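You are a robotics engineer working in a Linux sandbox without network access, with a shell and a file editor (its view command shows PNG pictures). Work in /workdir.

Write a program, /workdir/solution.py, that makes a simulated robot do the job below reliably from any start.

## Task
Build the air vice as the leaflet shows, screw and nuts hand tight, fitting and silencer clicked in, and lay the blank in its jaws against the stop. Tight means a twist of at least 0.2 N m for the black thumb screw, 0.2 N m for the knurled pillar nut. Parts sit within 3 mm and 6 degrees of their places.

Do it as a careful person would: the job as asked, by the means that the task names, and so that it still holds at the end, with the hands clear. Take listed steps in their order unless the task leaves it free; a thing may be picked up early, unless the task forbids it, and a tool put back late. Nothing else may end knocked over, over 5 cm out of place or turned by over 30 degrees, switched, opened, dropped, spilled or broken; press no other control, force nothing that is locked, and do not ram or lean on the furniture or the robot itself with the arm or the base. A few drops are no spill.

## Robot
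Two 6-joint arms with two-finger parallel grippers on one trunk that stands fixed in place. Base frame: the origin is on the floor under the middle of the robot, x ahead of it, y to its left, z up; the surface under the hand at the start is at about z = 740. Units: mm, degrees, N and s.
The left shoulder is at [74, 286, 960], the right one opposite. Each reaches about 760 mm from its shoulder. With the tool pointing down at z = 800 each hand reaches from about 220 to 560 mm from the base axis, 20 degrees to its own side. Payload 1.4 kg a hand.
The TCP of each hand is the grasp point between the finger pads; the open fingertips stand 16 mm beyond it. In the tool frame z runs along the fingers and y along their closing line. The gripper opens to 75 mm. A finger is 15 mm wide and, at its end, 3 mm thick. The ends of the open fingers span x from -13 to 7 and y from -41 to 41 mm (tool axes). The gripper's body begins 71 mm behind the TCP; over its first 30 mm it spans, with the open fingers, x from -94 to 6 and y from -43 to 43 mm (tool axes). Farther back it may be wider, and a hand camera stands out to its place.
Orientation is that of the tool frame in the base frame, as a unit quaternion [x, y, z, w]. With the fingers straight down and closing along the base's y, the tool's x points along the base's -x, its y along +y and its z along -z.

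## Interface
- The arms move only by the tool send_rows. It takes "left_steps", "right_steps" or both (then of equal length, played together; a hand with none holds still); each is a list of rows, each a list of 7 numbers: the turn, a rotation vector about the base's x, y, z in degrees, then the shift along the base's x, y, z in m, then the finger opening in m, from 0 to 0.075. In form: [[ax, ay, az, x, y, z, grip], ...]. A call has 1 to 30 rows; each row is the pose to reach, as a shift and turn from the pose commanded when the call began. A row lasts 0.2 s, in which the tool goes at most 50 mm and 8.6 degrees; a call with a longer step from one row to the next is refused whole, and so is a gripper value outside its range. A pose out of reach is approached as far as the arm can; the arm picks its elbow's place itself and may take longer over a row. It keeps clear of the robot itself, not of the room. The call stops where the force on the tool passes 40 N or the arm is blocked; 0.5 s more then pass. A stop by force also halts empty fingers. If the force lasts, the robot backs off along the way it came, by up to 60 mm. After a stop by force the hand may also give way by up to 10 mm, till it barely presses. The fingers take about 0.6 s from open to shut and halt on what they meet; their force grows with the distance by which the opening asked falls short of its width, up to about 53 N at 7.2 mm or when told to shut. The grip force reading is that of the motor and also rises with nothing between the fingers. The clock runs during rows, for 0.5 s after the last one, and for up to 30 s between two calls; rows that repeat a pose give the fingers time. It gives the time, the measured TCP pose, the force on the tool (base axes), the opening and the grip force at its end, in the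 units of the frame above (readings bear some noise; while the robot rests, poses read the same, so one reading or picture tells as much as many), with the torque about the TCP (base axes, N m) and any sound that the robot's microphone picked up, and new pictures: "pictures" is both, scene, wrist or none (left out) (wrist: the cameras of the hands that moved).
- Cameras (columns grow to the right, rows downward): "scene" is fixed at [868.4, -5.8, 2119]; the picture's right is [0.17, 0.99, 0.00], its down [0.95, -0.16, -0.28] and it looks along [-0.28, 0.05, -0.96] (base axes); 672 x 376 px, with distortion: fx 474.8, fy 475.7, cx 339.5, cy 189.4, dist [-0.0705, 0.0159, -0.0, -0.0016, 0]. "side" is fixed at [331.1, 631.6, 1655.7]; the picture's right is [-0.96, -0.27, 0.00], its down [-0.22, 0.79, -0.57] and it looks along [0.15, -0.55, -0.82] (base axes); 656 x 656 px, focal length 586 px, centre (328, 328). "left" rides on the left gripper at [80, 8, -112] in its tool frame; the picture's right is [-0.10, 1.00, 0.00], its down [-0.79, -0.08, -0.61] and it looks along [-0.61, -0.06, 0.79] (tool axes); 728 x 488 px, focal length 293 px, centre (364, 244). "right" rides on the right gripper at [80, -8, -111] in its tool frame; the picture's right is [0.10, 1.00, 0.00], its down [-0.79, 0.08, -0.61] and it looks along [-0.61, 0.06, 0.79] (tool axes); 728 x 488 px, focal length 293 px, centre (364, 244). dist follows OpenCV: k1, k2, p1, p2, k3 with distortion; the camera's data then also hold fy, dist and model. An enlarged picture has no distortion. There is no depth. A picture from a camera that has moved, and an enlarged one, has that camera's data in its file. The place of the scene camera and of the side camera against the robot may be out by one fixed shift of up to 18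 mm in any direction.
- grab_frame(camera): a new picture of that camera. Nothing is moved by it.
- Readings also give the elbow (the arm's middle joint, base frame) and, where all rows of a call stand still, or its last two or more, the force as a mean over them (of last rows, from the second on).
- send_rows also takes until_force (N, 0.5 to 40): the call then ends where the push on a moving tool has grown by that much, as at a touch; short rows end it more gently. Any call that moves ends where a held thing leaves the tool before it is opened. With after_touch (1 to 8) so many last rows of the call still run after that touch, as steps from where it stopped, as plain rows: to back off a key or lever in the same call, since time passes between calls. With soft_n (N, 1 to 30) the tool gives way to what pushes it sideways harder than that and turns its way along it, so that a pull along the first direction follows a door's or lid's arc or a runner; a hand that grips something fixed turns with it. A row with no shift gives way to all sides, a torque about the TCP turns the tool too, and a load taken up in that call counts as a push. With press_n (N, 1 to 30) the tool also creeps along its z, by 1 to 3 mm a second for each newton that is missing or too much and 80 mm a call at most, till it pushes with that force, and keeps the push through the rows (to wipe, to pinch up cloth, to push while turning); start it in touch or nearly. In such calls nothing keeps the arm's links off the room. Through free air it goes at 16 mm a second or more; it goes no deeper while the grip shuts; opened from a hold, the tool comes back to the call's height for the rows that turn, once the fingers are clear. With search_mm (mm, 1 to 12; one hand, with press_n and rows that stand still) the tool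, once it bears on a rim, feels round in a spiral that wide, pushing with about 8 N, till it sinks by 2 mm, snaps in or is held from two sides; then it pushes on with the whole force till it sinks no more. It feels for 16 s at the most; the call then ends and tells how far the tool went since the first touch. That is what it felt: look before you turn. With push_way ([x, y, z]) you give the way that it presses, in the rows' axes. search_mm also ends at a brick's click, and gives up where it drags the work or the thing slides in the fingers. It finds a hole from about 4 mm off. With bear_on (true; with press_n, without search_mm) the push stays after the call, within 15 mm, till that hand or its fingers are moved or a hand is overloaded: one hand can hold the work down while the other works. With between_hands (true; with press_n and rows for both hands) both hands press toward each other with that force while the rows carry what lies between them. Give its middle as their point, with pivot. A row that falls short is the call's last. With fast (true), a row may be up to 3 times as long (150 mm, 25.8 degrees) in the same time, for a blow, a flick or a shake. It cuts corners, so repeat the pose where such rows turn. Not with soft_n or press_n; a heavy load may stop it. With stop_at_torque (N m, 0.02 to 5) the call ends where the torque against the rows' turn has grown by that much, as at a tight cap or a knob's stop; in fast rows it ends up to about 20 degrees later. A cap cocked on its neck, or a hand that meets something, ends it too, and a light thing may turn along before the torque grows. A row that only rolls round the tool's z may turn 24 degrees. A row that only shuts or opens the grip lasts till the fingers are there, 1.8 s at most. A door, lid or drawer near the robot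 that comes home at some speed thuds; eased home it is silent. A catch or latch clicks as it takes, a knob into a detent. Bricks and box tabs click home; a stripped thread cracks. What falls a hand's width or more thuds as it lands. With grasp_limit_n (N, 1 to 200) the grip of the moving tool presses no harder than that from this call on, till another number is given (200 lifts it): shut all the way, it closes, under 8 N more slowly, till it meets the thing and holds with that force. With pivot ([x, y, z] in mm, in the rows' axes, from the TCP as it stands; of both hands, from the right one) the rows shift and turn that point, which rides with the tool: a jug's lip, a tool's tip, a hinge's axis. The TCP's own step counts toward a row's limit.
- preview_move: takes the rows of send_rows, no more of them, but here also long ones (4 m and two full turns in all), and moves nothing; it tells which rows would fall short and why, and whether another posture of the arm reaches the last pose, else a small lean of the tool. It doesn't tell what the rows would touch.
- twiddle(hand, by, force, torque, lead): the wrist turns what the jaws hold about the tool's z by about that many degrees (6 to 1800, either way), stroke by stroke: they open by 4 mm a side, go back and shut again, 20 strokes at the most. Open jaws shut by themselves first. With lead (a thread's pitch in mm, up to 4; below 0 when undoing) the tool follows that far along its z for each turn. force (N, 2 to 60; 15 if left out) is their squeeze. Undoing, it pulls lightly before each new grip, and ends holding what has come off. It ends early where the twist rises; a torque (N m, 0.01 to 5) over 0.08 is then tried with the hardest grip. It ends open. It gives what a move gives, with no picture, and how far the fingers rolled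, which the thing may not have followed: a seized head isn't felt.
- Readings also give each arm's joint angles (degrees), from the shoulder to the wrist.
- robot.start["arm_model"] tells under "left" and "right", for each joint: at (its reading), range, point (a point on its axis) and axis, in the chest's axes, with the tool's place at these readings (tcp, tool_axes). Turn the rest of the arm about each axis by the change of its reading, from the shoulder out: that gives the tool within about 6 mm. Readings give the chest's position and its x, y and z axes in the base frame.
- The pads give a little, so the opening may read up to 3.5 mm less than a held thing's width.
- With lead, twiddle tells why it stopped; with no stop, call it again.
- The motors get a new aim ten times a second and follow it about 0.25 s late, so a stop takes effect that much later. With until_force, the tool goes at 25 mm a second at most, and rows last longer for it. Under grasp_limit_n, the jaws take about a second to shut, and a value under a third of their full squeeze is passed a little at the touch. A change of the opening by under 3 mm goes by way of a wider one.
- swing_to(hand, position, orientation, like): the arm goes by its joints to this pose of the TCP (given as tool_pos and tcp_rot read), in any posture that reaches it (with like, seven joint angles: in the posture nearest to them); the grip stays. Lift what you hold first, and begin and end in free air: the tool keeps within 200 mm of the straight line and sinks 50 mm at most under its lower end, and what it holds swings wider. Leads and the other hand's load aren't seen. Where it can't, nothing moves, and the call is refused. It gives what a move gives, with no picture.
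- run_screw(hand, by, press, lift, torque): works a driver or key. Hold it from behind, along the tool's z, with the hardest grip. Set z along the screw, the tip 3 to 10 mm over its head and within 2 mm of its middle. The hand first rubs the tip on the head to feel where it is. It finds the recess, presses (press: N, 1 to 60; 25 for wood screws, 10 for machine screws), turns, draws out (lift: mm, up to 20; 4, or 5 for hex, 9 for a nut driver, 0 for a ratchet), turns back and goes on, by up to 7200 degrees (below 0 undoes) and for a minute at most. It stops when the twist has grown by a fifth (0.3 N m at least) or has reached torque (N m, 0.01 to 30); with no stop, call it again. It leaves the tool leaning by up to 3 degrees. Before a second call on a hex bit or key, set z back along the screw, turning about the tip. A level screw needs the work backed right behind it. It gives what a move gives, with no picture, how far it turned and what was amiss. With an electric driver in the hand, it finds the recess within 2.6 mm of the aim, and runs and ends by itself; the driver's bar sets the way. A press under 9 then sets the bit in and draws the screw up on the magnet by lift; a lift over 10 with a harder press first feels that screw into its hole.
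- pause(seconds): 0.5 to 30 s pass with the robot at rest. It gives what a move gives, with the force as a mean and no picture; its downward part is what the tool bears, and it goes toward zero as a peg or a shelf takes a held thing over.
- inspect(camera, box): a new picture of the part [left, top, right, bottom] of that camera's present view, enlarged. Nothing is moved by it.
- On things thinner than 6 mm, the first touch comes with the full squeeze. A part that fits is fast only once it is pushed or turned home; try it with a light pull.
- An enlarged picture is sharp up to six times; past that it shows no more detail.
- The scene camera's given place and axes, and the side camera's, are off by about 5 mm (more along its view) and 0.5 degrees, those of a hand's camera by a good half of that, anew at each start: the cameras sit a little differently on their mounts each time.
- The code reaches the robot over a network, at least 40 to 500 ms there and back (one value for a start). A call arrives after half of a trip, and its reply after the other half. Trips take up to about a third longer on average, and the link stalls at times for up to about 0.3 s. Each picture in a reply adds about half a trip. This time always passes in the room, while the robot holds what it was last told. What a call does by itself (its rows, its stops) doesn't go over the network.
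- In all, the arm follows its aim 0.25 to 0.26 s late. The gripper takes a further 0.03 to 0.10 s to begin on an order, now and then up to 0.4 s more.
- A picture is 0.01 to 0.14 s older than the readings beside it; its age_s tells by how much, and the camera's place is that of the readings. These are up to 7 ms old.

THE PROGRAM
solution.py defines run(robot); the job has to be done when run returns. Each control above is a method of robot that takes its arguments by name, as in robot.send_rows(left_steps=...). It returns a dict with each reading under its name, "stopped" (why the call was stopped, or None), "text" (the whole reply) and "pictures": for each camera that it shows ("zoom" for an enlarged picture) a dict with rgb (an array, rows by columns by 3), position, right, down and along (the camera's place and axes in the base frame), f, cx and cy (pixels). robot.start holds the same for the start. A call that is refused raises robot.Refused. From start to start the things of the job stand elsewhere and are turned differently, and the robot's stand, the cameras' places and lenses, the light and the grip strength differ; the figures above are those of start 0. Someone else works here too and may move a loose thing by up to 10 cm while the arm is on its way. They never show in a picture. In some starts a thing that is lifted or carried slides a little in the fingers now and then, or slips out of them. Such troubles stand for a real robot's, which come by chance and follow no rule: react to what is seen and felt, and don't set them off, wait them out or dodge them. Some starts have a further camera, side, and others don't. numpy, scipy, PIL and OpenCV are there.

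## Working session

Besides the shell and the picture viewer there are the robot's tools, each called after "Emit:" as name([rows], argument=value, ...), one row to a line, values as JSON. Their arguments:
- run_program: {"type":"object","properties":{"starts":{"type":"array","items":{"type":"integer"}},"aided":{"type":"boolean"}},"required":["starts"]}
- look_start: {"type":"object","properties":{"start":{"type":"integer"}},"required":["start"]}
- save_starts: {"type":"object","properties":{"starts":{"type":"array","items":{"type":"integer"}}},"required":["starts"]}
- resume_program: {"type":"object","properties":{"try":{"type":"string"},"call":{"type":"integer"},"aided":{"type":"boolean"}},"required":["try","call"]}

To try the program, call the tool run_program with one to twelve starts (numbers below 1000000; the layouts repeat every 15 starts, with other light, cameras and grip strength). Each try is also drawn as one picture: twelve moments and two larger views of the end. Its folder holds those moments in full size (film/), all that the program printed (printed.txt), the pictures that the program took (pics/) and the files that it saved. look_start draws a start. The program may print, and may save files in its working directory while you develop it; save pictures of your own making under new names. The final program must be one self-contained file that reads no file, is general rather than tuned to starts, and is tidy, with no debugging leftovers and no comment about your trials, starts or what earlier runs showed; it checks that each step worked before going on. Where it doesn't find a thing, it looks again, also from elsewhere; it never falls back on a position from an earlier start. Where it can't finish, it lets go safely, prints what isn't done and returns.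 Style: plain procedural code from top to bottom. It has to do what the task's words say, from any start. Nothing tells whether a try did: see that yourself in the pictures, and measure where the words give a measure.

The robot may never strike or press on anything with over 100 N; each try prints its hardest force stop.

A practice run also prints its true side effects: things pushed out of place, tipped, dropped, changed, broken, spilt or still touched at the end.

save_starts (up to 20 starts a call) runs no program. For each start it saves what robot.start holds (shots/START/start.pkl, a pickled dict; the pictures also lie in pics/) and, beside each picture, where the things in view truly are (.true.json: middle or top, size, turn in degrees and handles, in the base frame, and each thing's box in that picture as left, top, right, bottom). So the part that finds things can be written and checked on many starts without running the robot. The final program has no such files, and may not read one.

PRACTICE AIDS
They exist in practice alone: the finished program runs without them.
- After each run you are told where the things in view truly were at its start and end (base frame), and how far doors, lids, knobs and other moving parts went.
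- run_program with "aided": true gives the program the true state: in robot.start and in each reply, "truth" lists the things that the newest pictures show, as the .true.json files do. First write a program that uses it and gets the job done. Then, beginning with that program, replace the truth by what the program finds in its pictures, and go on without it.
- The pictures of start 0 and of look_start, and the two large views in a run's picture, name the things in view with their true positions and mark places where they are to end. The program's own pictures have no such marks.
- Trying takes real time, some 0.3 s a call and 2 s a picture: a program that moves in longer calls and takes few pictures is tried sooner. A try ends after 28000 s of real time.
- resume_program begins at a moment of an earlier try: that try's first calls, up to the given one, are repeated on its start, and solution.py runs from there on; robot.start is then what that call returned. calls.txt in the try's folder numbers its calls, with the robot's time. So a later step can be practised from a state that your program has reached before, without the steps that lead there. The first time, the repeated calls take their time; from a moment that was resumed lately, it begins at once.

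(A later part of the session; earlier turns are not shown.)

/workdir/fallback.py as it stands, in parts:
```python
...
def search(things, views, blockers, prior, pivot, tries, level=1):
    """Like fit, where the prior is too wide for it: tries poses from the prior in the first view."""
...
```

```bash
cd /workdir; cat dev/s8_plan.py; cat dev/s2_shapes.py
```

```text
# ---------------------------------------------------------------- choosing grasps

NEVER = 1000.0
# Where things can be pinched: point, turn of the closing line from the thing's y, width, cost, room along the face.
PINCHES = dict(
    dowel=[((0, 0, 24), 0, 10, 0, 0)],
    pin=[((0, 0, 50), 0, 10, 0, 0)],
    screw=[((0, 0, 60), 0, 26, 0, 0)],
    nut=[((0, 0, 31), 0, 25, 0, 0), ((0, 0, 12), 0, 15, 3, 0)],
    fitting=[((0, 0, 24), 0, 14, 0, 0)],
    silencer=[((0, 0, 20), 0, 14, 0, 0)],
    fixed=[((-1, 0, 17), 90, 38, 0, 22)],
    slider=[((0, 0, 16), 90, 40, 0, 14), ((0, 0, 20), 0, 50, 0, 12)],
    keeper=[((0, 0, 9), 90, 48, 0, 12), ((0, 8, 9), 90, 48, 0.3, 0), ((0, 0, 9), 0, 36, 0, 17)],
    cylinder=[((0, 0, 35), 90, 60, 0, 16), ((-1, 0, 30), 0, 50, 0, 18)],
    soft=[((5, 0, 28), 0, 56, 0, 0), ((5.8, 19, 33), 90, 11.6, 0.5, 0), ((5.8, -19, 33), 90, 11.6, 0.5, 0)],
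    guard=[((0, 0, 28), 0, 51, 0, 10), ((0, 0, 37), 90, 32.8, 1, 20)],
    blank=[((0, 0, 14), 0, 56.4, 0, 22), ((0, 0, 14), 90, 64, 1, 19)],
)
# Each finger's gap to the thing, the hand's margin to everything else, and the cost of having no more.
CLEARANCES = ((3, 0, 5.0), (4.5, 2, 2.0), (6.5, 5, 0.6), (9, 9, 0.0))


def rougher(kind, G, point, width, slide):
    """Grasps that end up much like G once the fingers have squared the thing, with their extra costs."""
    model = SHAPES[kind]
    if kind in ROUND:
        turns = [(G[:3, :3] @ rz(skew), 4 + abs(skew) / 20 + 12 * abs(G[2, 2])) for skew in range(-90, 91, 15) if abs(G[2, 2]) < 0.5]
        return [(pose(R, model["middle"] - 1.25 * R @ PAD), extra) for R, extra in turns if np.ptp(model["corners"] @ R[:, 1]) < width + 18]
    found = [(shifted(about(rz(skew), point) @ G, slide * share), abs(skew) / 6 + np.linalg.norm(slide * share) / 8)
             for skew in range(-40, 41, 10) for share in ((-1, 0, 1) if slide.any() else (0,))]
    wide = hand_points(OPEN, OPEN)
    return [(T, extra) for T, extra in found if extra and not inside(apply(T, wide), dict(kind=kind, T=np.eye(4)), 3.5).any()]


def grasps(kind):
    """The ways to hold a thing: tool pose in its frame, width, cost, and rougher ways that end up much the same."""
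    found, thing = [], dict(kind=kind, T=np.eye(4))
    for (point, turn, width, cost, room), flip in itertools.product(PINCHES[kind], (0,) if kind in ROUND else (0, 180)):
        snug, point = hand_points(width + 3, width + 9), np.array(point, float)
        for tilt in range(-180, 180, 5 if kind in ROUND else 10):
            R = rz(turn + flip) @ ry(-tilt) @ DOWN
            G = pose(R, point - R @ PAD)
            if not inside(apply(G, snug), thing, 1.2).any():
                found.append(SimpleNamespace(G=G, width=width, cost=cost, rough=rougher(kind, G, point, width, rz(turn)[:, 0] * room)))
    return found


def symmetries(kind):
    """The motions that leave a thing as it was."""
    turns = range(0, 360, 10) if kind in ROUND else (0, 180) if kind in ("slider", "guard", "blank") else (0,)
    flips = (0, 180) if kind in ("dowel", "blank", "keeper") else (0,)
    return np.array([about(ry(flip), SHAPES[kind]["middle"]) @ pose(rz(turn)) for flip in flips for turn in turns])


def clearance_maps(world, thing):
    heights = height_map(world, thing)
    return [widened(heights, margin) + 1 for _, margin, _ in CLEARANCES]


def pose_costs(arm, maps, poses, width, give):
    """How awkward each tool pose is, and its clearance. The hand may stay up to `give` higher than the pose."""
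    flat = poses.reshape(-1, 4, 4)
    costs, levels = np.full(len(flat), NEVER), np.zeros(len(flat), int)
    live = np.flatnonzero((flat[:, 2, 2] < -0.3) & (np.linalg.norm(flat[:, :3, 3] - arm.shoulder, axis=1) < 780))
    angles, room = readings_for(arm, flat[live])
    tilt = 1 + flat[live, 2, 2]
    posture = stretch(angles) ** 2 + (np.maximum(12 - room, 0) / 7) ** 2 + tilt + (np.maximum(tilt - 0.36, 0) / 0.18) ** 2
    live, posture = live[room > 0], posture[room > 0]
    for level, (heights, (gap, _, cost)) in enumerate(zip(maps, CLEARANCES)):
        points = hand_points(width, min(width + 2 * gap, OPEN) if width else 0)
        lift = np.concatenate([lift_needed(heights, flat[some], points) for some in np.array_split(live, len(live) // 2000 + 1)])
        live, posture, lift = live[lift <= give], posture[lift <= give], lift[lift <= give]
        total = posture + cost + 3 * (np.maximum(lift, 0) / give) ** 2
        levels[live[total < costs[live]]] = level
        costs[live] = np.minimum(costs[live], total)
    return costs.reshape(poses.shape[:-2]), levels.reshape(poses.shape[:-2])


def retry_costs(arm, poses):
    """The extra cost of tool poses that are much like those with which the arm has failed."""
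    return sum(3 * (np.linalg.norm((poses - T) * (60, 60, 60, 1), axis=(-2, -1)) < 45) for T in arm.failures)


def grasp_costs(world, maps, kind, poses, ways, give):
    """The cost of each arm holding the thing at each pose in each way, at its best symmetry."""
    alike = np.array(poses)[:, None] @ symmetries(kind)
    return np.array([np.transpose([pose_costs(arm, maps, alike @ way.G, way.width, give)[0].min(1) + way.cost for way in ways])
                     for arm in world.arms])


def free_spots(world, thing, radius):
    """Places spread over the free table within easy reach."""
    free = footprint(world.table) & (height_map(world, thing) < TABLE + 1)
    room = cv2.distanceTransform(free, cv2.DIST_L2, 5) * CELL - radius
    spots = np.argwhere(room[::5, ::5] > 8) * 5 * CELL + MAP_CORNER
    near, far = np.sort([np.linalg.norm(spots - arm.shoulder[:2], axis=1) for arm in world.arms], axis=0)
    merit = np.minimum(room[cells(spots)], 45) - np.maximum(np.abs(near - 450) - 50, 0) / 3 - np.maximum(far - 520, 0) / 15
    found = []
    while len(found) < 14 and merit.max(initial=-99) > -40:
        found.append(np.r_[spots[merit.argmax()], TABLE])
        merit[np.linalg.norm(spots - found[-1][:2], axis=1) < 50] = -99
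    return found


def site(T, entry=0.0, give=3.0, cost=0.0, final=False, against=(0, 0, 0), press=0.0):
    """A place for a thing. It meets its seat `entry` above it, and may be let go `give` above it.

    On its way down it is to touch a face or stop in the direction `against` of the base, aiming `press` beyond it.
    """
    return SimpleNamespace(T=T, entry=entry, give=give, cost=cost, final=final, against=against, press=press)


def stopovers(world, thing, lying):
    """Where the thing can be put down to be taken anew."""
    kind, found = thing["kind"], []
    for i, rest in enumerate(rests(kind)[:None if lying else 1]):
        if kind in ("screw", "pin") and i == 0 or kind in ("pin", "silencer") and lean(rest) > 170:
            continue
        radius = np.linalg.norm(apply(rest, SHAPES[kind]["corners"])[:, :2], axis=1).max()
        rolls = kind in ROUND and abs(rest[2, 2]) < 0.99
        if rolls and lean(thing["T"]) > 150:
            rest = resting(kind, ry(105))
        turns = range(0, 360, 20) if rolls or kind not in ROUND else [0]
        found += [site(pose(rz(turn), spot) @ rest, cost=4 * rolls + 2 * (kind in ("dowel", "fitting", "silencer")))
                  for spot in free_spots(world, thing, radius + 20 * (kind in ROUND)) for turn in turns]
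    depth = SINKS.get(kind)
    heights = widened(height_map(world, thing), 14)
    for rack, (x, y, z, radius) in itertools.product(of_kind(world.things, "rack"), RACK_HOLES if depth else []):
        T = pose(p=apply(rack["T"], (x, y, z - depth)))
        if radius > 5 and heights[cells(T[:3, 3])] < TABLE + RACK_TOP + 3:
            found.append(site(T, depth, 4))
    return found


def settled(kind, T):
    """The pose that a round thing falls into when it is let go at T on the table."""
    rest = min(rests(kind), key=lambda rest: abs(lean(rest) - lean(T)))
    turn = heading(T[:, 2:]) - heading(rest[:, 2:])
    return pose(rz(turn), (*middle(dict(kind=kind, T=T))[:2], TABLE)) @ rest


def plan(world, thing, goal):
    """Chooses how to take the thing on its way to goal: a grasp, and the sites that it may go to, with their costs."""
    kind, maps = thing["kind"], clearance_maps(world, thing)
    ways = world.grasps[kind] = world.grasps.get(kind) or grasps(kind)
    direct = 2 * grasp_costs(world, maps, kind, [goal.T], ways, goal.give)[:, 0]
    picks = []
    for (a, arm), (w, way) in itertools.product(enumerate(world.arms), enumerate(ways)):
        holds, extras = zip((way.G, 0), *way.rough)
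        poses = (thing["T"] @ symmetries(kind))[:, None] @ np.array(holds)
        for rough, width in ((slice(1), way.width), (slice(1, None), min(way.width + 14, OPEN - 6))):
            costs, levels = pose_costs(arm, maps, poses[:, rough], width, 4.0)
            costs = costs + extras[rough] + way.cost + retry_costs(arm, poses[:, rough])
            if costs.min(initial=NEVER) < NEVER:
                i = np.unravel_index(costs.argmin(), costs.shape)
                picks.append(SimpleNamespace(arm=arm, T=poses[:, rough][i], G=way.G, width=way.width, rough=bool(rough.start), cost=costs[i],
                                             opening=min(width + 2 * CLEARANCES[levels[i]][0], OPEN), index=(a, w)))
    onward, sites = np.full_like(direct, NEVER), []

    def total(pick):
        return pick.cost + min(onward[pick.index], NEVER if pick.rough else direct[pick.index])

    for lying, enough in ((False, direct.min() + 5), (True, direct.min() + 30)):
        if picks and min(map(total, picks)) > enough:
            sites = stopovers(world, thing, lying)
            if sites:
                costs = grasp_costs(world, maps, kind, [s.T for s in sites], ways, 4.0)
                fees = np.array([s.cost + 4 for s in sites])
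                for _ in range(5):
                    values = fees + (costs + np.minimum(direct, onward)[:, None]).min((0, 2))
                    onward = (costs + values[:, None]).min(1)
                for s, value in zip(sites, values):
                    s.cost = value
    if min(map(total, picks), default=NEVER) >= NEVER:
        return SimpleNamespace(thing=thing, total=NEVER)
    best = min(picks, key=total)
    trace("plan", kind, best.arm.name, "rough" * best.rough, "pick", best.cost, "direct", direct[best.index], direct.min(), "via", onward[best.index], "tilt", 180 - lean(best.T), "J3", readings_for(best.arm, best.T)[0][2])
    return SimpleNamespace(**vars(best), thing=thing, total=total(best), sites=sites + [goal] * (not best.rough))


def seat(x, y, z, turn=0, **how):
    return site(pose(rz(turn), (x, y, z)), final=True, **how)


# The leaflet's steps, with each part's place on the base.
STEPS = [
    ("dowel", seat(-116, 26, DECK - 13.6, entry=13.6, give=8)),
    ("dowel", seat(-116, -26, DECK - 13.6, entry=13.6, give=8)),
    ("fixed", seat(-111, 0, DECK, entry=16.4)),
    ("screw", seat(-116, 0, DECK - 2.5, entry=34.5)),
    ("slider", seat(2.8, 0, DECK, entry=6.1)),
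    ("keeper", seat(13.1, 45, RAIL, entry=23.3)),
    ("keeper", seat(13.1, -45, RAIL, 180, entry=23.3)),
    ("cylinder", seat(92.2, 0, DECK, entry=23.4)),
    *[("nut", seat(x, y, RAIL + 17.5, entry=5.8)) for y in (52, -52) for x in (13.1, 92.2)],
    ("soft", seat(-92, 0, DECK, entry=21.5, give=14, against=(-1, 0, 0), press=1.5)),
    ("soft", seat(-17.2, 0, DECK, 180, entry=21.5, give=14, against=(1, 0, 0), press=1.5)),
    ("guard", seat(42.5, 0, DECK, entry=16, give=15)),
    ("silencer", seat(74.2, 0, DECK + 34, entry=8, give=1)),
    ("fitting", seat(110.2, 0, DECK + 34, entry=8, give=1)),
    ("pin", seat(-54.7, 37.6, DECK - 13.6, entry=13.6)),
    ("blank", seat(-54.6, 0.6, DECK + 35, 90, entry=5, against=(0, 1, 0))),
]


def finger(side):
    """One finger, with its flat inner face at y = 0 of the tool frame."""
    def section(x0, x1, thickness, z):
        return [(x0, 0, z), (x1, 0, z), (x1, side * thickness, z), (x0, side * thickness, z)]
    tip, waist, root = section(-6, 5.8, 2.7, 16), section(-26.9, 6.6, 7, -11.3), section(-62, 7, 22.6, -50)
    heel = section(-60, 0, 19, -42) + section(-97, 7, 28, -55) + section(-97, 7, 28, -71)
    return shape(lumps=[tip + waist, waist + root, heel],
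                 lines=[(tip[0], tip[1]), (tip[1], tip[2]), (tip[2], waist[2]), (waist[2], root[2]), (tip[0], waist[0])])


# Each thing's frame is at the middle of its foot. The base's x runs from the fixed jaw to the cylinder.
DECK, RAIL, RACK_TOP = 21.6, 27.7, 16.0
PLATE = [(-15.1, -36.5, DECK), (58.3, -36.5, DECK), (58.3, 36.5, DECK), (-15.1, 36.5, DECK)]
RACK_HOLES = [(x, -28, RACK_TOP, 5.5 if x < 0 else 4.2) for x in (-112, -67, -22, 23, 68)]
STEM = upright(0, 0, [(3.1, 0), (3.9, 0.9), (3.9, 8)])
SHAPES = dict(
    base=shape([(-135, 135, -64.9, 64.9, 0, DECK), (-15.8, 135, 36.6, 64.9, DECK, RAIL),
                (-15.8, 135, -64.9, -36.6, DECK, RAIL)],
               [upright(x, y, [(3.7, RAIL), (3.7, 49.5), (2.9, 51)]) for x in (13.1, 92.2) for y in (-52, 52)]
               + [upright(x, y, [(2.9, RAIL), (2.9, 32.8), (1.7, 34.8)]) for x in (-1.9, 28.1) for y in (-52, 52)],
               [(-116, 26, DECK, 5.1), (-116, -26, DECK, 5.1), (-116, 0, DECK, 4.2), (-54.7, 37.6, DECK, 5.1)],
               [(PLATE[i - 1], PLATE[i]) for i in range(4)], step=2),
    rack=shape([(-135, 135, -52, 52, 0, RACK_TOP)],
               [upright(x, 28, [(3.7, RACK_TOP), (3.7, 26.6), (2.5, 28)]) for x in (-112, -58, -4, 50, 113)],
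               RACK_HOLES, step=2),
    leaflet=shape(lumps=[block(0, 230, -210, 210, 0, 4) + [(150, -210, 280), (150, 210, 280)]], step=2,
                  lines=[((0, -210, 4), (0, 210, 4)), ((0, -210, 4), (20, -210, 41)), ((0, 210, 4), (20, 210, 41))]),
    spacer=shape(lathes=[upright(0, 0, [(9, 0), (9, 14)])], holes=[(0, 0, 14, 4.3), (0, 0, 0, 4.3)]),
    dowel=shape(lathes=[upright(0, 0, [(3.5, 0), (5, 1.7), (5, 28.3), (3.5, 30)])]),
    fixed=shape([(-19, 9.9, -38, 38, 0, 32)] + t_slot(19, -1, 38),
                holes=[(-5, y, z, r) for y, r in ((-26, 5.35), (0, 4.25), (26, 5.35)) for z in (0, 32)]),
    screw=shape(lathes=[upright(0, 0, [(2.8, 0), (3.9, 1.5), (3.9, 42), (8, 42), (8, 52), (12.95, 52), (12.95, 66)])]),
    slider=shape([(-10.9, 10.9, -25, 25, 0, 32), (-20, 20, 25, 36, 0, 5.7), (-20, 20, -36, -25, 0, 5.7)]
                 + t_slot(-20, 1, 25) + t_slot(20, -1, 25)),
    keeper=shape([(-24, 24, -18, 18, 0, 10)],
                 holes=[(x, 7, z, r) for x, r in ((-15.1, 3.8), (0, 4.7), (15.1, 3.8)) for z in (0, 10)]),
    cylinder=shape([(-30, 30, -25, 25, 0, 42), (-20, 20, 25, 63, 6, 15.9), (-20, 20, -63, -25, 6, 15.9)],
                   [(pose(ry(-90), (0, 0, 20.3)), [(9.9, 30), (9.9, 31), (3.9, 31), (3.9, 74), (8.2, 74), (8.2, 78)])],
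                   [(0, y, z, 4.5) for y in (-52, 52) for z in (6, 15.9)] + [(x, 0, 42, 4.25) for x in (-18, 18)]),
    nut=shape(lathes=[upright(0, 0, [(7.5, 0), (7.5, 23.8), (12.6, 23.8), (12.25, 37)])],
              holes=[(0, 0, 37, 4.3), (0, 0, 0, 4.3)]),
    soft=shape([(0, 7.6, -28, 28, 0, 40), (7.6, 11.6, -28, 28, 0, 35), (-4.7, 0, -4.4, 4.4, 10.5, 31.8),
                (-9.1, -4.7, -9.3, 9.3, 10.5, 31.8)]),
    guard=shape([(-16.4, 16.4, -25.5, 25.5, 33.6, 36.3), (-16.4, 16.4, 22.7, 25.5, 0, 33.6),
                 (-16.4, 16.4, -25.5, -22.7, 0, 33.6)]),
    silencer=shape(lathes=[STEM, upright(0, 0, [(6.9, 16), (5.2, 30), (4.1, 31.1)])], lumps=[drum(7.8, 8, 16)]),
    fitting=shape(lathes=[STEM, upright(0, 0, [(7, 16), (7, 27)])], holes=[(0, 0, 27, 2.9)], lumps=[drum(7.8, 8, 16)]),
    pin=shape(lathes=[upright(0, 0, [(3.6, 0), (5, 1.6), (5, 51.6), (5, 64.5), (3.8, 66)])]),
    blank=shape([(-32, 32, -28.2, 28.2, 0, 19)]),
    beam=shape([(-79, 163, -433, 433, 798, 860)], lumps=[drum(42, 860, 960, 60) + (0, y, 0) for y in (-300, 300)], step=6),
    finger=finger(1),
    thumb=finger(-1),
    palm=shape(lumps=[block(-97, 7, -45, 45, -90, -64), drum(33, -250, -90, -44)]),
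    limb=shape(lumps=[block(-75, 45, -50, 50, -40, 300)]),
)
ROUND = ("dowel", "screw", "nut", "spacer", "silencer", "fitting", "pin")
```

```bash
cd /workdir; sed -n '/^def fit(/,$p' dev/s3_vision.py
```

```text
def fit(things, views, blockers, prior, pivot, reach, start=np.eye(4), most=500):
    """Finds the motion X of the things, taken as one body, that lays their edges on the pictures'.

    prior is X's covariance about pivot, reach how far off (mm) start may be. Gives X, what the
    pictures alone know of it, the share of the edges that were found and their number.
    """
    X, stiffness = start, np.linalg.inv(prior)
    scales = [view["f"] / np.linalg.norm(apply(X, pivot) - view["T"][:3, 3]) for view in views]
    stages = int(np.clip(np.ceil(np.log2(reach * max(scales) / 2)), 1, 5))
    for stage in range(stages + 1):
        if stage in (0, stages - 1):
            seen = [visible_edges(view, moved(things, X), blockers, most=most) for view in views]
            seen_at = X
        data = []
        for view, scale, (points, directions, doubts) in zip(views, scales, seen):
            if len(points) > 3:
                since = X @ inv(seen_at)
                width = 2.0 if stage == stages else max(reach * scale / 2 ** stage, 2.5)
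                at, normals = edge_normals(view, apply(since, points), directions @ since[:3, :3].T)
                slack = doubts * view["f"] / project(view, points)[1]
                data.append((view, apply(inv(seen_at), points), at, normals, np.hypot(width / 2, slack), slack,
                             *edges_across(view, at, normals, width + min(2 * slack.max(), 5))))
        for _ in range(4):
            known, pull, found, count = np.zeros((6, 6)), np.zeros(6), 0.0, 0
            for view, points, at, normals, width, slack, offsets, strength in data:
                points = apply(X, points)
                now, depth = project(view, points)
                miss = offsets - ((now - at) * normals).sum(1)[:, None]
                weights = strength * np.exp(-0.5 * (miss / width[:, None]) ** 2)
                total = weights.sum(1)
                error = (weights ** 2 * miss).sum(1) / ((weights ** 2).sum(1) + 1e-12)
                push = np.c_[normals * view["f"], -((now - view["c"]) * normals).sum(1)] / depth[:, None]
                push = push @ view["T"][:3, :3].T
                J = np.c_[push, np.cross(points - apply(X, pivot), push)]
                trust = total ** 2 / (total ** 2 + 0.08) / (0.6 * width ** 3 + 12 * slack ** 2)
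                known += J.T @ (J * trust[:, None])
                pull += J.T @ (trust * error)
                found += np.minimum(weights.max(1) * 1.4, 1).sum()
                count += len(points)
            twist = np.linalg.solve(known + stiffness, pull - stiffness @ pose_twist(X, pivot))
            X = twist_pose(twist, apply(X, pivot)) @ X
    twist = pose_twist(X, pivot)
    odd = max(twist @ stiffness @ twist - 16, 0)
    return dict(X=X, known=known, support=found / max(count, 1) - 0.006 * odd, count=count)


def edge_maps(view, level):
    """Eight maps (0 to 255) of how clearly an edge of each direction runs close by each pixel."""
    if ("edges", level) not in view["cache"]:
        image = halved(view, level).astype(np.float32)
        image = cv2.GaussianBlur(image, (0, 0), 0.7) - 0.9 * cv2.GaussianBlur(image, (0, 0), 2.2)
        gx, gy = cv2.Sobel(image, -1, 1, 0), cv2.Sobel(image, -1, 0, 1)
        xx, yy, xy = (cv2.transform(g, np.ones((1, 3))) for g in (gx * gx, gy * gy, gx * gy))
        energy = np.hypot(xx - yy, 2 * xy) + 1e-6
        clear = energy / (energy + (3.2 * view_grain(view) / 1.6 ** level + 7) ** 2)
        clear *= energy > 0.25 * cv2.dilate(energy, np.ones((5, 5), np.uint8))
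        cosine, sine = (xx - yy) / energy, 2 * xy / energy
        maps = []
        for angle in np.arange(8) * np.pi / 4:
            match = np.clip((cosine * float(np.cos(angle)) + sine * float(np.sin(angle)) - 0.55) * 3, 0, 1)
            near = cv2.GaussianBlur(cv2.dilate(match * clear, np.ones((3, 3), np.uint8)), (0, 0), 1.0)
            maps.append(np.clip(near - 0.6 * cv2.blur(near, (21, 21)), 0, 1) * 255)
        view["cache"]["edges", level] = np.array(maps, np.uint8)
    return view["cache"]["edges", level]


def edge_scores(view, points, directions, level, reach):
    """How well the edge points match the picture for each shift (in pixels of that level)."""
    stride = len(points) // 200 + 1
    at, normals = edge_normals(view, points[::stride], directions[::stride])
    channels = np.rint(np.arctan2(normals[:, 1], normals[:, 0]) * 8 / np.pi).astype(int) % 8
    maps, total = edge_maps(view, level), np.zeros((2 * reach + 1,) * 2, np.uint16)
    for channel, (u, v) in zip(channels, np.rint(at / 2 ** level - reach).astype(int).tolist()):
        u0, u1, v0, v1 = max(u, 0), min(u + len(total), maps.shape[2]), max(v, 0), min(v + len(total), maps.shape[1])
        if u0 < u1 and v0 < v1:
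            total[v0 - v:v1 - v, u0 - u:u1 - u] += maps[channel, v0:v1, u0:u1]
    return total / (255 * len(at))


def search(things, views, blockers, prior, pivot, tries, level=1):
    """Like fit, where the prior is too wide for it: tries poses from the prior in the first view."""
    view, random = views[0], np.random.default_rng(1)
    points, directions, _ = visible_edges(view, things, blockers, 4.0, 200)
    if len(points) < 8:
        return dict(X=np.eye(4), known=np.zeros((6, 6)), support=0.0, count=0)
    centre = points[np.linalg.norm(points - np.median(points, axis=0), axis=1).argmin()]
    home, depth = project(view, centre)
    H = np.array([project(view, apply(twist_pose(1e-3 * e, pivot), centre))[0] - home for e in np.eye(6)]).T * 1e3
    in_picture = H @ prior @ H.T
    gain = prior @ H.T @ np.linalg.inv(in_picture)
    reach = int(min(3.2 * np.sqrt(np.linalg.eigvalsh(in_picture).max()), 220) / 2 ** level) + 2
    shifts = (np.mgrid[-reach:reach + 1, -reach:reach + 1][::-1].transpose(1, 2, 0)) * 2 ** level
    unlikely = 0.004 * ((shifts @ np.linalg.inv(in_picture)) * shifts).sum(2)
    guesses = []
    for i in range(tries):
        twist = np.linalg.cholesky(prior) @ random.standard_normal(6) * (i > 0)
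        twist -= gain @ H @ twist
        X = twist_pose(twist, pivot)
        scores = edge_scores(view, apply(X, points), directions @ X[:3, :3].T, level, reach) - unlikely
        aim = project(view, apply(X, centre))[0] + shifts.reshape(-1, 2)[scores.argmax()]
        for _ in range(2):
            twist += gain @ (aim - project(view, apply(twist_pose(twist, pivot), centre))[0])
        guesses.append((scores.max(), twist_pose(twist, pivot)))
    guesses.sort(key=lambda guess: -guess[0])
    fits = [fit(things, views, blockers, prior, pivot, 5 * 2 ** level * depth / view["f"], X, 250)
            for _, X in guesses[:1 + tries // 12]]
    best = max(fits, key=lambda f: f["support"] * min(1, f["count"] / (0.6 * len(points))))
    return fit(things, views, blockers, prior, pivot, 3 * depth / view["f"], best["X"])


def locate(thing, views, blockers, likely, possible, pivot):
    """Searches for a thing within a likely prior and, unless it is plainly there, within a wider one too."""
    near = search([thing], views, blockers, likely, pivot, 12)
    if near["support"] > 0.85:
        return near
    far = search([thing], views, blockers, possible, pivot, 150)
    return far if far["support"] * min(1, far["count"] / (0.7 * near["count"] + 1)) > near["support"] + 0.07 else near
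```

```bash
cd /workdir; for r in runs/05[06]_* runs/049_*; do echo "== $r"; grep -h "HOME? \(guard\|blank\|slider\)" $r/log.txt | cut -c1-130; done; ls runs/056_start50
```

```text
== runs/050_start31
[232 600s 538r] HOME? slider 0.83 390 [-0.33 -0.11  0.13  0.02  0.16  0.16]
[939 2604s 2684r] HOME? guard 0.99 66 [ 0.09 -0.52  0.27  0.2  -0.25  0.08]
[1011 2747s 2807r] HOME? blank 0.85 366 [-0.6  -0.63  0.11 -0.76  0.01  0.  ]
== runs/050_start33
[240 552s 484r] HOME? slider 0.78 660 [-2.89  0.32  0.56 -0.09  0.04  0.46]
[259 587s 519r] HOME? slider 0.82 660 [-0.33  0.45  0.45 -0.05  0.05  0.03]
[827 2206s 2351r] HOME? guard 0.85 277 [-0.83 -0.92 -0.2  -0.21  0.29  0.07]
[899 2348s 2467r] HOME? blank 0.93 318 [-0.01  1.18  0.16 -0.97 -0.12 -0.32]
== runs/050_start35
[179 450s 385r] HOME? slider 0.91 394 [-1.32  0.42  0.11  0.06  0.07  0.06]
[183 456s 390r] HOME? slider 0.91 536 [-1.29  0.46  0.03  0.01 -0.01  0.01]
[187 462s 395r] HOME? slider 0.91 524 [-1.18  0.42  0.11  0.07  0.14  0.03]
[203 494s 424r] HOME? slider 0.89 400 [-0.31 -0.13  0.13  0.08  0.12  0.05]
[772 2163s 2291r] HOME? guard 0.93 271 [-0.2  -0.64  0.33 -0.26 -0.03  0.08]
[873 2388s 2463r] HOME? blank 0.95 321 [-0.4   1.94 -0.81 -0.02 -0.07 -0.39]
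[877 2394s 2468r] HOME? blank 0.96 289 [-1.21  1.47 -0.97 -0.46  0.56 -0.33]
== runs/050_start40
[251 604s 533r] HOME? slider 0.83 313 [-0.63  0.44  0.06  0.42  0.19  0.46]
[859 2264s 2389r] HOME? guard 0.88 206 [ 0.86 -0.28  0.21  0.05  0.11 -2.55]
[957 2452s 2547r] HOME? blank 0.89 356 [ 0.91  0.43 -0.96 -0.15 -0.18  0.13]
== runs/050_start42
[240 581s 527r] HOME? slider 0.86 423 [-1.76 -0.22 -0.03  0.01  0.02  0.08]
[244 586s 531r] HOME? slider 0.94 509 [-1.79 -0.42  0.13 -0.04  0.24  0.27]
[248 592s 537r] HOME? slider 0.86 552 [-2.1  -0.32  0.23  0.04 -0.14  0.2 ]
[266 625s 571r] HOME? slider 0.91 399 [-1.78 -0.15 -0.11  0.01  0.02  0.05]
[270 630s 576r] HOME? slider 0.91 520 [-1.77 -0.36  0.02  0.06  0.11  0.02]
[274 636s 582r] HOME? slider 0.86 553 [-2.18 -0.4   0.31  0.06 -0.15  0.19]
[292 670s 621r] HOME? slider 0.91 400 [-1.05 -0.16 -0.03  0.01  0.07 -0.06]
[296 675s 626r] HOME? slider 0.93 508 [-1.03 -0.49  0.23 -0.09  0.31  0.09]
[300 680s 631r] HOME? slider 0.88 554 [-1.35 -0.28  0.22  0.   -0.16 -0.06]
[331 725s 675r] HOME? slider 0.90 536 [ 0.11  0.14  0.05 -0.01 -0.08 -0.04]
[1107 2963s 3003r] HOME? guard 0.69 311 [ 0.42  3.39  3.97  0.55 -0.01  0.14]
[1111 2969s 3007r] HOME? guard 0.87 251 [ 0.23  1.34 -1.25  0.47 -0.09  0.59]
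[1205 3163s 3206r] HOME? blank 0.93 344 [ 0.19 -2.23 -0.67  0.09  0.07 -0.09]
[1209 3167s 3210r] HOME? blank 0.93 331 [ 0.2  -2.47 -0.64 -0.06 -0.07 -0.08]
[1213 3172s 3215r] HOME? blank 0.96 359 [ 1.5  -3.   -1.37 -0.15 -0.53 -0.22]
[1229 3201s 3244r] HOME? blank 0.95 343 [-0.62 -0.29 -0.64  0.06  0.1   0.12]
== runs/050_start44
[227 538s 460r] HOME? slider 0.90 491 [0.2  0.03 0.07 0.1  0.08 0.05]
[707 1846s 1973r] HOME? guard 0.89 281 [ 0.05  0.88 -0.27 -0.13  0.43  0.01]
[811 2078s 2233r] HOME? blank 0.95 337 [-0.32 -0.85  0.31 -0.58  0.14 -0.24]
== runs/050_start54
[218 548s 463r] HOME? slider 0.88 448 [-0.69 -0.15  0.16  0.05  0.08  0.14]
[805 2239s 2359r] HOME? guard 0.85 274 [-0.82 -0.77 -0.29 -0.08  0.37 -0.12]
[888 2425s 2500r] HOME? blank 0.93 323 [-0.52  0.79 -0.68 -0.02  0.08  0.07]
== runs/050_start56
[227 524s 455r] HOME? slider 0.92 536 [-0.31  0.46  0.1  -0.1   0.05  0.11]
[632 1643s 1738r] HOME? guard 0.92 145 [-0.09 -1.23 -0.34  0.36  2.78 -0.48]
== runs/056_start109
[261 788s 774r] HOME? slider 0.82 400 [-1.    0.37  0.12 -0.    0.04  0.06]
[265 796s 780r] HOME? slider 0.85 516 [-0.97  0.52 -0.01  0.   -0.03 -0.02]
[956 2994s 2467r] HOME? guard 0.91 295 [-2.41  0.98 -0.45 -0.01  0.27  0.48]
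[960 3002s 2473r] HOME? guard 0.80 260 [-1.83  1.94 -1.    0.64 -0.51  0.63]
[964 3010s 2478r] HOME? guard 0.93 219 [-3.34  1.23  0.14  0.42 -0.03  0.83]
[991 3094s 2563r] HOME? guard 0.75 292 [ 0.82 -1.5  -0.34 -0.06  0.17  0.24]
[1097 3359s 2760r] HOME? blank 0.84 323 [-0.5   0.15  0.53 -0.87  0.12  0.12]
== runs/056_start46
[237 610s 614r] HOME? slider 0.90 369 [-1.41  0.28  0.08  0.04  0.12  0.14]
[241 615s 619r] HOME? slider 0.93 529 [-1.42  0.34  0.05 -0.   -0.05 -0.05]
[245 619s 623r] HOME? slider 0.93 407 [-1.42  0.07  0.26 -0.05  0.06  0.01]
[261 646s 651r] HOME? slider 0.92 363 [-0.98  0.46  0.03  0.02  0.11  0.08]
[982 2611s 2286r] HOME? guard 0.94 247 [-1.56 -0.54  0.38  0.55  0.2   0.28]
[1064 2776s 2413r] HOME? blank 0.96 330 [-0.35 -0.84 -0.03 -0.62  0.02  1.1 ]
== runs/056_start48
[195 457s 484r] HOME? slider 0.87 657 [-1.2  -0.38  0.47 -0.05  0.02  0.19]
[199 464s 489r] HOME? slider 0.90 579 [-1.47 -0.4   0.15  0.08 -0.1   0.2 ]
[203 469s 493r] HOME? slider 0.91 458 [-1.22 -0.23 -0.06  0.02 -0.03  0.12]
[221 501s 521r] HOME? slider 0.87 662 [-0.9   0.43  0.56 -0.2   0.02  0.11]
[776 2013s 1792r] HOME? guard 0.88 277 [-0.2   0.57 -0.25 -0.06  1.06  0.42]
[881 2221s 1962r] HOME? blank 0.95 324 [-0.77 -0.05 -0.84 -0.1   0.06 -0.21]
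== runs/056_start50
[187 476s 531r] HOME? slider 0.89 448 [ 0.41 -0.13 -0.01  0.05  0.12 -0.22]
[738 1948s 1766r] HOME? guard 0.95 240 [ 2.55 -0.37  0.08  0.35 -0.07 -1.16]
[742 1954s 1771r] HOME? guard 0.96 150 [ 0.94  0.02 -0.87  0.16  0.47 -1.04]
[841 2151s 1930r] HOME? blank 0.94 337 [-0.3  -0.2  -0.16 -0.21  0.15 -0.1 ]
== runs/056_start51
[236 607s 582r] HOME? slider 0.82 740 [-0.72 -0.31  0.68  0.02  0.2   0.31]
[753 2099s 1827r] HOME? guard 1.00 68 [-0.56 -1.72  0.06  0.05 -0.09 -0.4 ]
[886 2446s 2108r] HOME? blank 0.81 326 [-0.09 -0.27 -0.87 -0.13  0.2   0.2 ]
== runs/056_start58
[213 518s 553r] HOME? slider 0.90 429 [-0.25 -0.38  0.03  0.07  0.02 -0.08]
[713 1840s 1694r] HOME? guard 0.85 278 [-0.19 -0.74 -0.32  0.17  0.3   0.17]
[812 2058s 1884r] HOME? blank 0.95 341 [-0.68 -0.85 -0.88  0.16  0.1   0.12]
== runs/056_start75
[238 580s 594r] HOME? slider 0.91 422 [1.32 0.31 0.17 0.02 0.1  0.03]
[242 585s 599r] HOME? slider 0.91 534 [ 1.07  0.46  0.22  0.05 -0.08  0.07]
[246 590s 603r] HOME? slider 0.92 508 [ 1.36  0.44  0.08 -0.   -0.01 -0.03]
[266 625s 640r] HOME? slider 0.91 429 [-0.28  0.28  0.22  0.02  0.02  0.01]
[808 2050s 1860r] HOME? guard 0.82 279 [ 1.55 -0.44 -0.15 -0.14  0.32  0.27]
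[942 2332s 2070r] HOME? blank 0.97 322 [ 0.08  0.69 -0.67 -0.01  0.04  0.25]
== runs/056_start82
[264 607s 660r] HOME? slider 0.89 392 [ 1.3  -0.34  0.16 -0.01  0.11 -0.06]
[268 612s 664r] HOME? slider 0.91 528 [ 1.34 -0.27  0.08  0.06 -0.05 -0.12]
[272 617s 670r] HOME? slider 0.90 579 [ 1.41 -0.25  0.06  0.04  0.11 -0.16]
[288 644s 696r] HOME? slider 0.88 362 [-0.24 -0.54  0.13  0.02  0.09 -0.01]
[844 2160s 1967r] HOME? guard 0.80 263 [-0.54 -1.   -0.42 -0.05 -0.03  0.92]
[930 2335s 2093r] HOME? blank 0.90 322 [ 0.36  1.24  0.07 -0.95 -0.11 -0.18]
== runs/056_start86
[191 500s 487r] HOME? slider 0.92 520 [ 1.59  0.1   0.19 -0.05 -0.04  0.11]
[198 513s 496r] HOME? slider 0.90 624 [ 1.83  0.22  0.28 -0.27 -0.04  0.18]
[202 519s 501r] HOME? slider 0.90 570 [1.83 0.11 0.05 0.05 0.04 0.04]
[222 561s 538r] HOME? slider 0.90 588 [ 0.21 -0.04  0.19  0.01 -0.04 -0.07]
[610 1673s 1528r] HOME? guard 0.95 135 [-0.64 -0.49 -0.38  0.02  1.72 -0.21]
[720 1912s 1722r] HOME? blank 0.92 365 [-0.84  0.91 -1.1  -0.03  0.33 -0.52]
== runs/056_start87
[247 662s 695r] HOME? slider 0.86 387 [ 0.66  0.14  0.09 -0.04  0.02 -0.25]
[891 2498s 2223r] HOME? guard 0.92 206 [-0.11 -1.3  -0.13  0.22  0.08  0.15]
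[1000 2724s 2435r] HOME? blank 0.93 341 [ 0.58 -0.23  0.03 -0.55  0.06  0.07]
== runs/049_start21
[225 521s 426r] HOME? slider 0.85 640 [-0.13 -0.15  0.4   0.1   0.01 -0.1 ]
[818 2094s 1844r] HOME? guard 0.93 117 [ 2.37 -1.66 -0.29 -0.07  1.33 -0.28]
[825 2106s 1856r] HOME? guard 0.79 198 [ 4.22 -1.29 -0.42  0.45  0.1  -0.04]
[829 2113s 1863r] HOME? guard 0.92 179 [ 2.85 -1.07  0.19 -1.17  0.47  0.51]
[845 2143s 1897r] HOME? guard 0.77 265 [-0.64 -1.54 -0.13  0.09  0.24 -1.2 ]
[939 2320s 2108r] HOME? blank 0.95 325 [ 0.04  0.52 -0.93  0.22  0.09  0.26]
== runs/049_start23
[197 475s 409r] HOME? slider 0.87 690 [-0.67 -0.48  0.63  0.16  0.11  0.01]
[737 1962s 1739r] HOME? guard 0.92 293 [-0.61  1.02 -0.13  0.08  0.46  0.2 ]
[810 2106s 1890r] HOME? blank 0.91 330 [ 0.03  0.36 -0.86  0.12 -0.01  0.11]
== runs/049_start32
[187 453s 366r] HOME? slider 0.86 710 [ 1.71 -0.17  0.33  0.04  0.05 -0.09]
[191 460s 371r] HOME? slider 0.87 491 [ 1.43 -0.02  0.37 -0.32 -0.13 -0.11]
[195 466s 375r] HOME? slider 0.90 674 [ 1.65 -0.26  0.11  0.12  0.06 -0.19]
[211 494s 405r] HOME? slider 0.88 609 [-0.12  0.01  0.31  0.01  0.05 -0.04]
[572 1439s 1204r] HOME? guard 0.96 142 [ 0.68 -1.23 -0.61  0.18  0.33 -0.65]
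[636 1566s 1329r] HOME? blank 0.91 393 [ 0.23 -0.08 -0.14 -0.83  0.21  0.4 ]
== runs/049_start79
[232 592s 501r] HOME? slider 0.80 408 [ 0.2  -0.13 -0.13  0.04  0.13  0.  ]
[909 2574s 2374r] HOME? guard 0.93 228 [-0.93  0.54 -0.68  1.09  0.06 -2.12]
[1001 2769s 2554r] HOME? blank 0.80 363 [-0.02 -0.98 -0.55 -0.02  0.    0.16]
calls.txt
ck
film
film.png
log.txt
o
pics
printed.txt
solution.py
```

```bash
cd /workdir/dev; sed -n '/^def find_vice/,/^def [a-eg-z]/p' s7_look.py | head -60; sed -n '/^def viewpoints/,/^def [a-u]/p' s7_look.py; grep -n "^FAINT\|FAINT, \|, FAINT" s*.py
```

```text
def find_vice(world, arm, *views):
    """Notes where the vice is and where the hand is against it. Gives the scene camera's view of it."""
    view = follow_vice(world)
    if not take_bearings(world, arm, [hand_view(world, arm), *views]):
        raise Trouble("the %s hand's camera does not find the vice" % arm.name)
    return view


def use(world, arm):
def viewpoints(world, centre):
    """Takes a hand camera close to a point, from one side and then from another. Yields its arm at each."""
    arm = min(world.arms, key=lambda arm: abs(np.linalg.norm(centre - arm.shoulder) - 450) + 40 * arm.parked)
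    use(world, arm)
    poses = outlooks(world, arm, centre, (210, 260, 330, 420), ((0, -0.45), (0, 0)))
    eyes = (poses @ arm.camera)[:, :3, 3] - centre
    costs = np.linalg.norm(eyes, axis=1) / 300 - np.minimum(unit(eyes)[:, 2], 0.92)
    for _ in poses[:2]:
        travel(world, arm, poses[costs.argmin()], OPEN)
        yield arm
        costs = costs + 3 * np.maximum(unit(eyes) @ unit(eyes[costs.argmin()]), 0.72)


def clash(thing, other):
s7_look.py:5:DIM, FAINT, PLAIN = 0.5, 0.58, 0.7  # shares of a thing's edges that a picture bears out
```

```bash
cd /workdir; for r in runs/056_*; do echo -n "$r: "; python3 - $r <<'E'
import sys,re
L=open(sys.argv[1]+'/log.txt').read().splitlines()
last=[];out=[]
for l in L:
    m=re.search(r' twist (\S+) (\S+)',l)
    if m: last.append(float(m.group(2)))
    if re.search('DONE (nut|screw)',l): out.append('%.2f/%.2f'%tuple(last[-2:]));last=[]
print(' '.join(out), '| snaps', sum('snap' in l for l in L), 'pops', sum('pop' in l for l in L), 'crack', sum('crack' in l for l in L))
E
done
```

```text
runs/056_start109: 0.43/0.39 0.41/0.47 0.44/0.41 0.38/0.48 0.45/0.50 | snaps 2 pops 0 crack 0
runs/056_start46: 0.37/0.47 0.43/0.52 0.42/0.53 0.37/0.47 0.42/0.39 | snaps 2 pops 0 crack 0
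runs/056_start48: 0.37/0.44 0.55/0.56 0.31/0.55 0.42/0.39 0.43/0.48 | snaps 4 pops 2 crack 0
runs/056_start50: 0.41/0.39 0.54/0.54 0.43/0.40 0.44/0.43 0.42/0.53 | snaps 4 pops 2 crack 0
runs/056_start51: 0.48/0.46 0.49/0.41 0.32/0.52 0.43/0.48 0.44/0.45 | snaps 2 pops 0 crack 0
runs/056_start58: 0.37/0.44 0.43/0.46 0.36/0.45 0.44/0.52 0.45/0.46 | snaps 2 pops 0 crack 0
runs/056_start75: 0.37/0.43 0.52/0.46 0.40/0.56 0.43/0.52 0.41/0.42 | snaps 2 pops 0 crack 0
runs/056_start82: 0.40/0.53 0.54/0.64 0.41/0.51 0.44/0.40 0.53/0.54 | snaps 2 pops 0 crack 0
runs/056_start86: 0.36/0.44 0.46/0.51 0.43/0.43 0.40/0.47 0.42/0.47 | snaps 2 pops 0 crack 0
runs/056_start87: 0.38/0.43 0.39/0.57 0.35/0.58 0.43/0.55 0.50/0.44 | snaps 4 pops 2 crack 0
```

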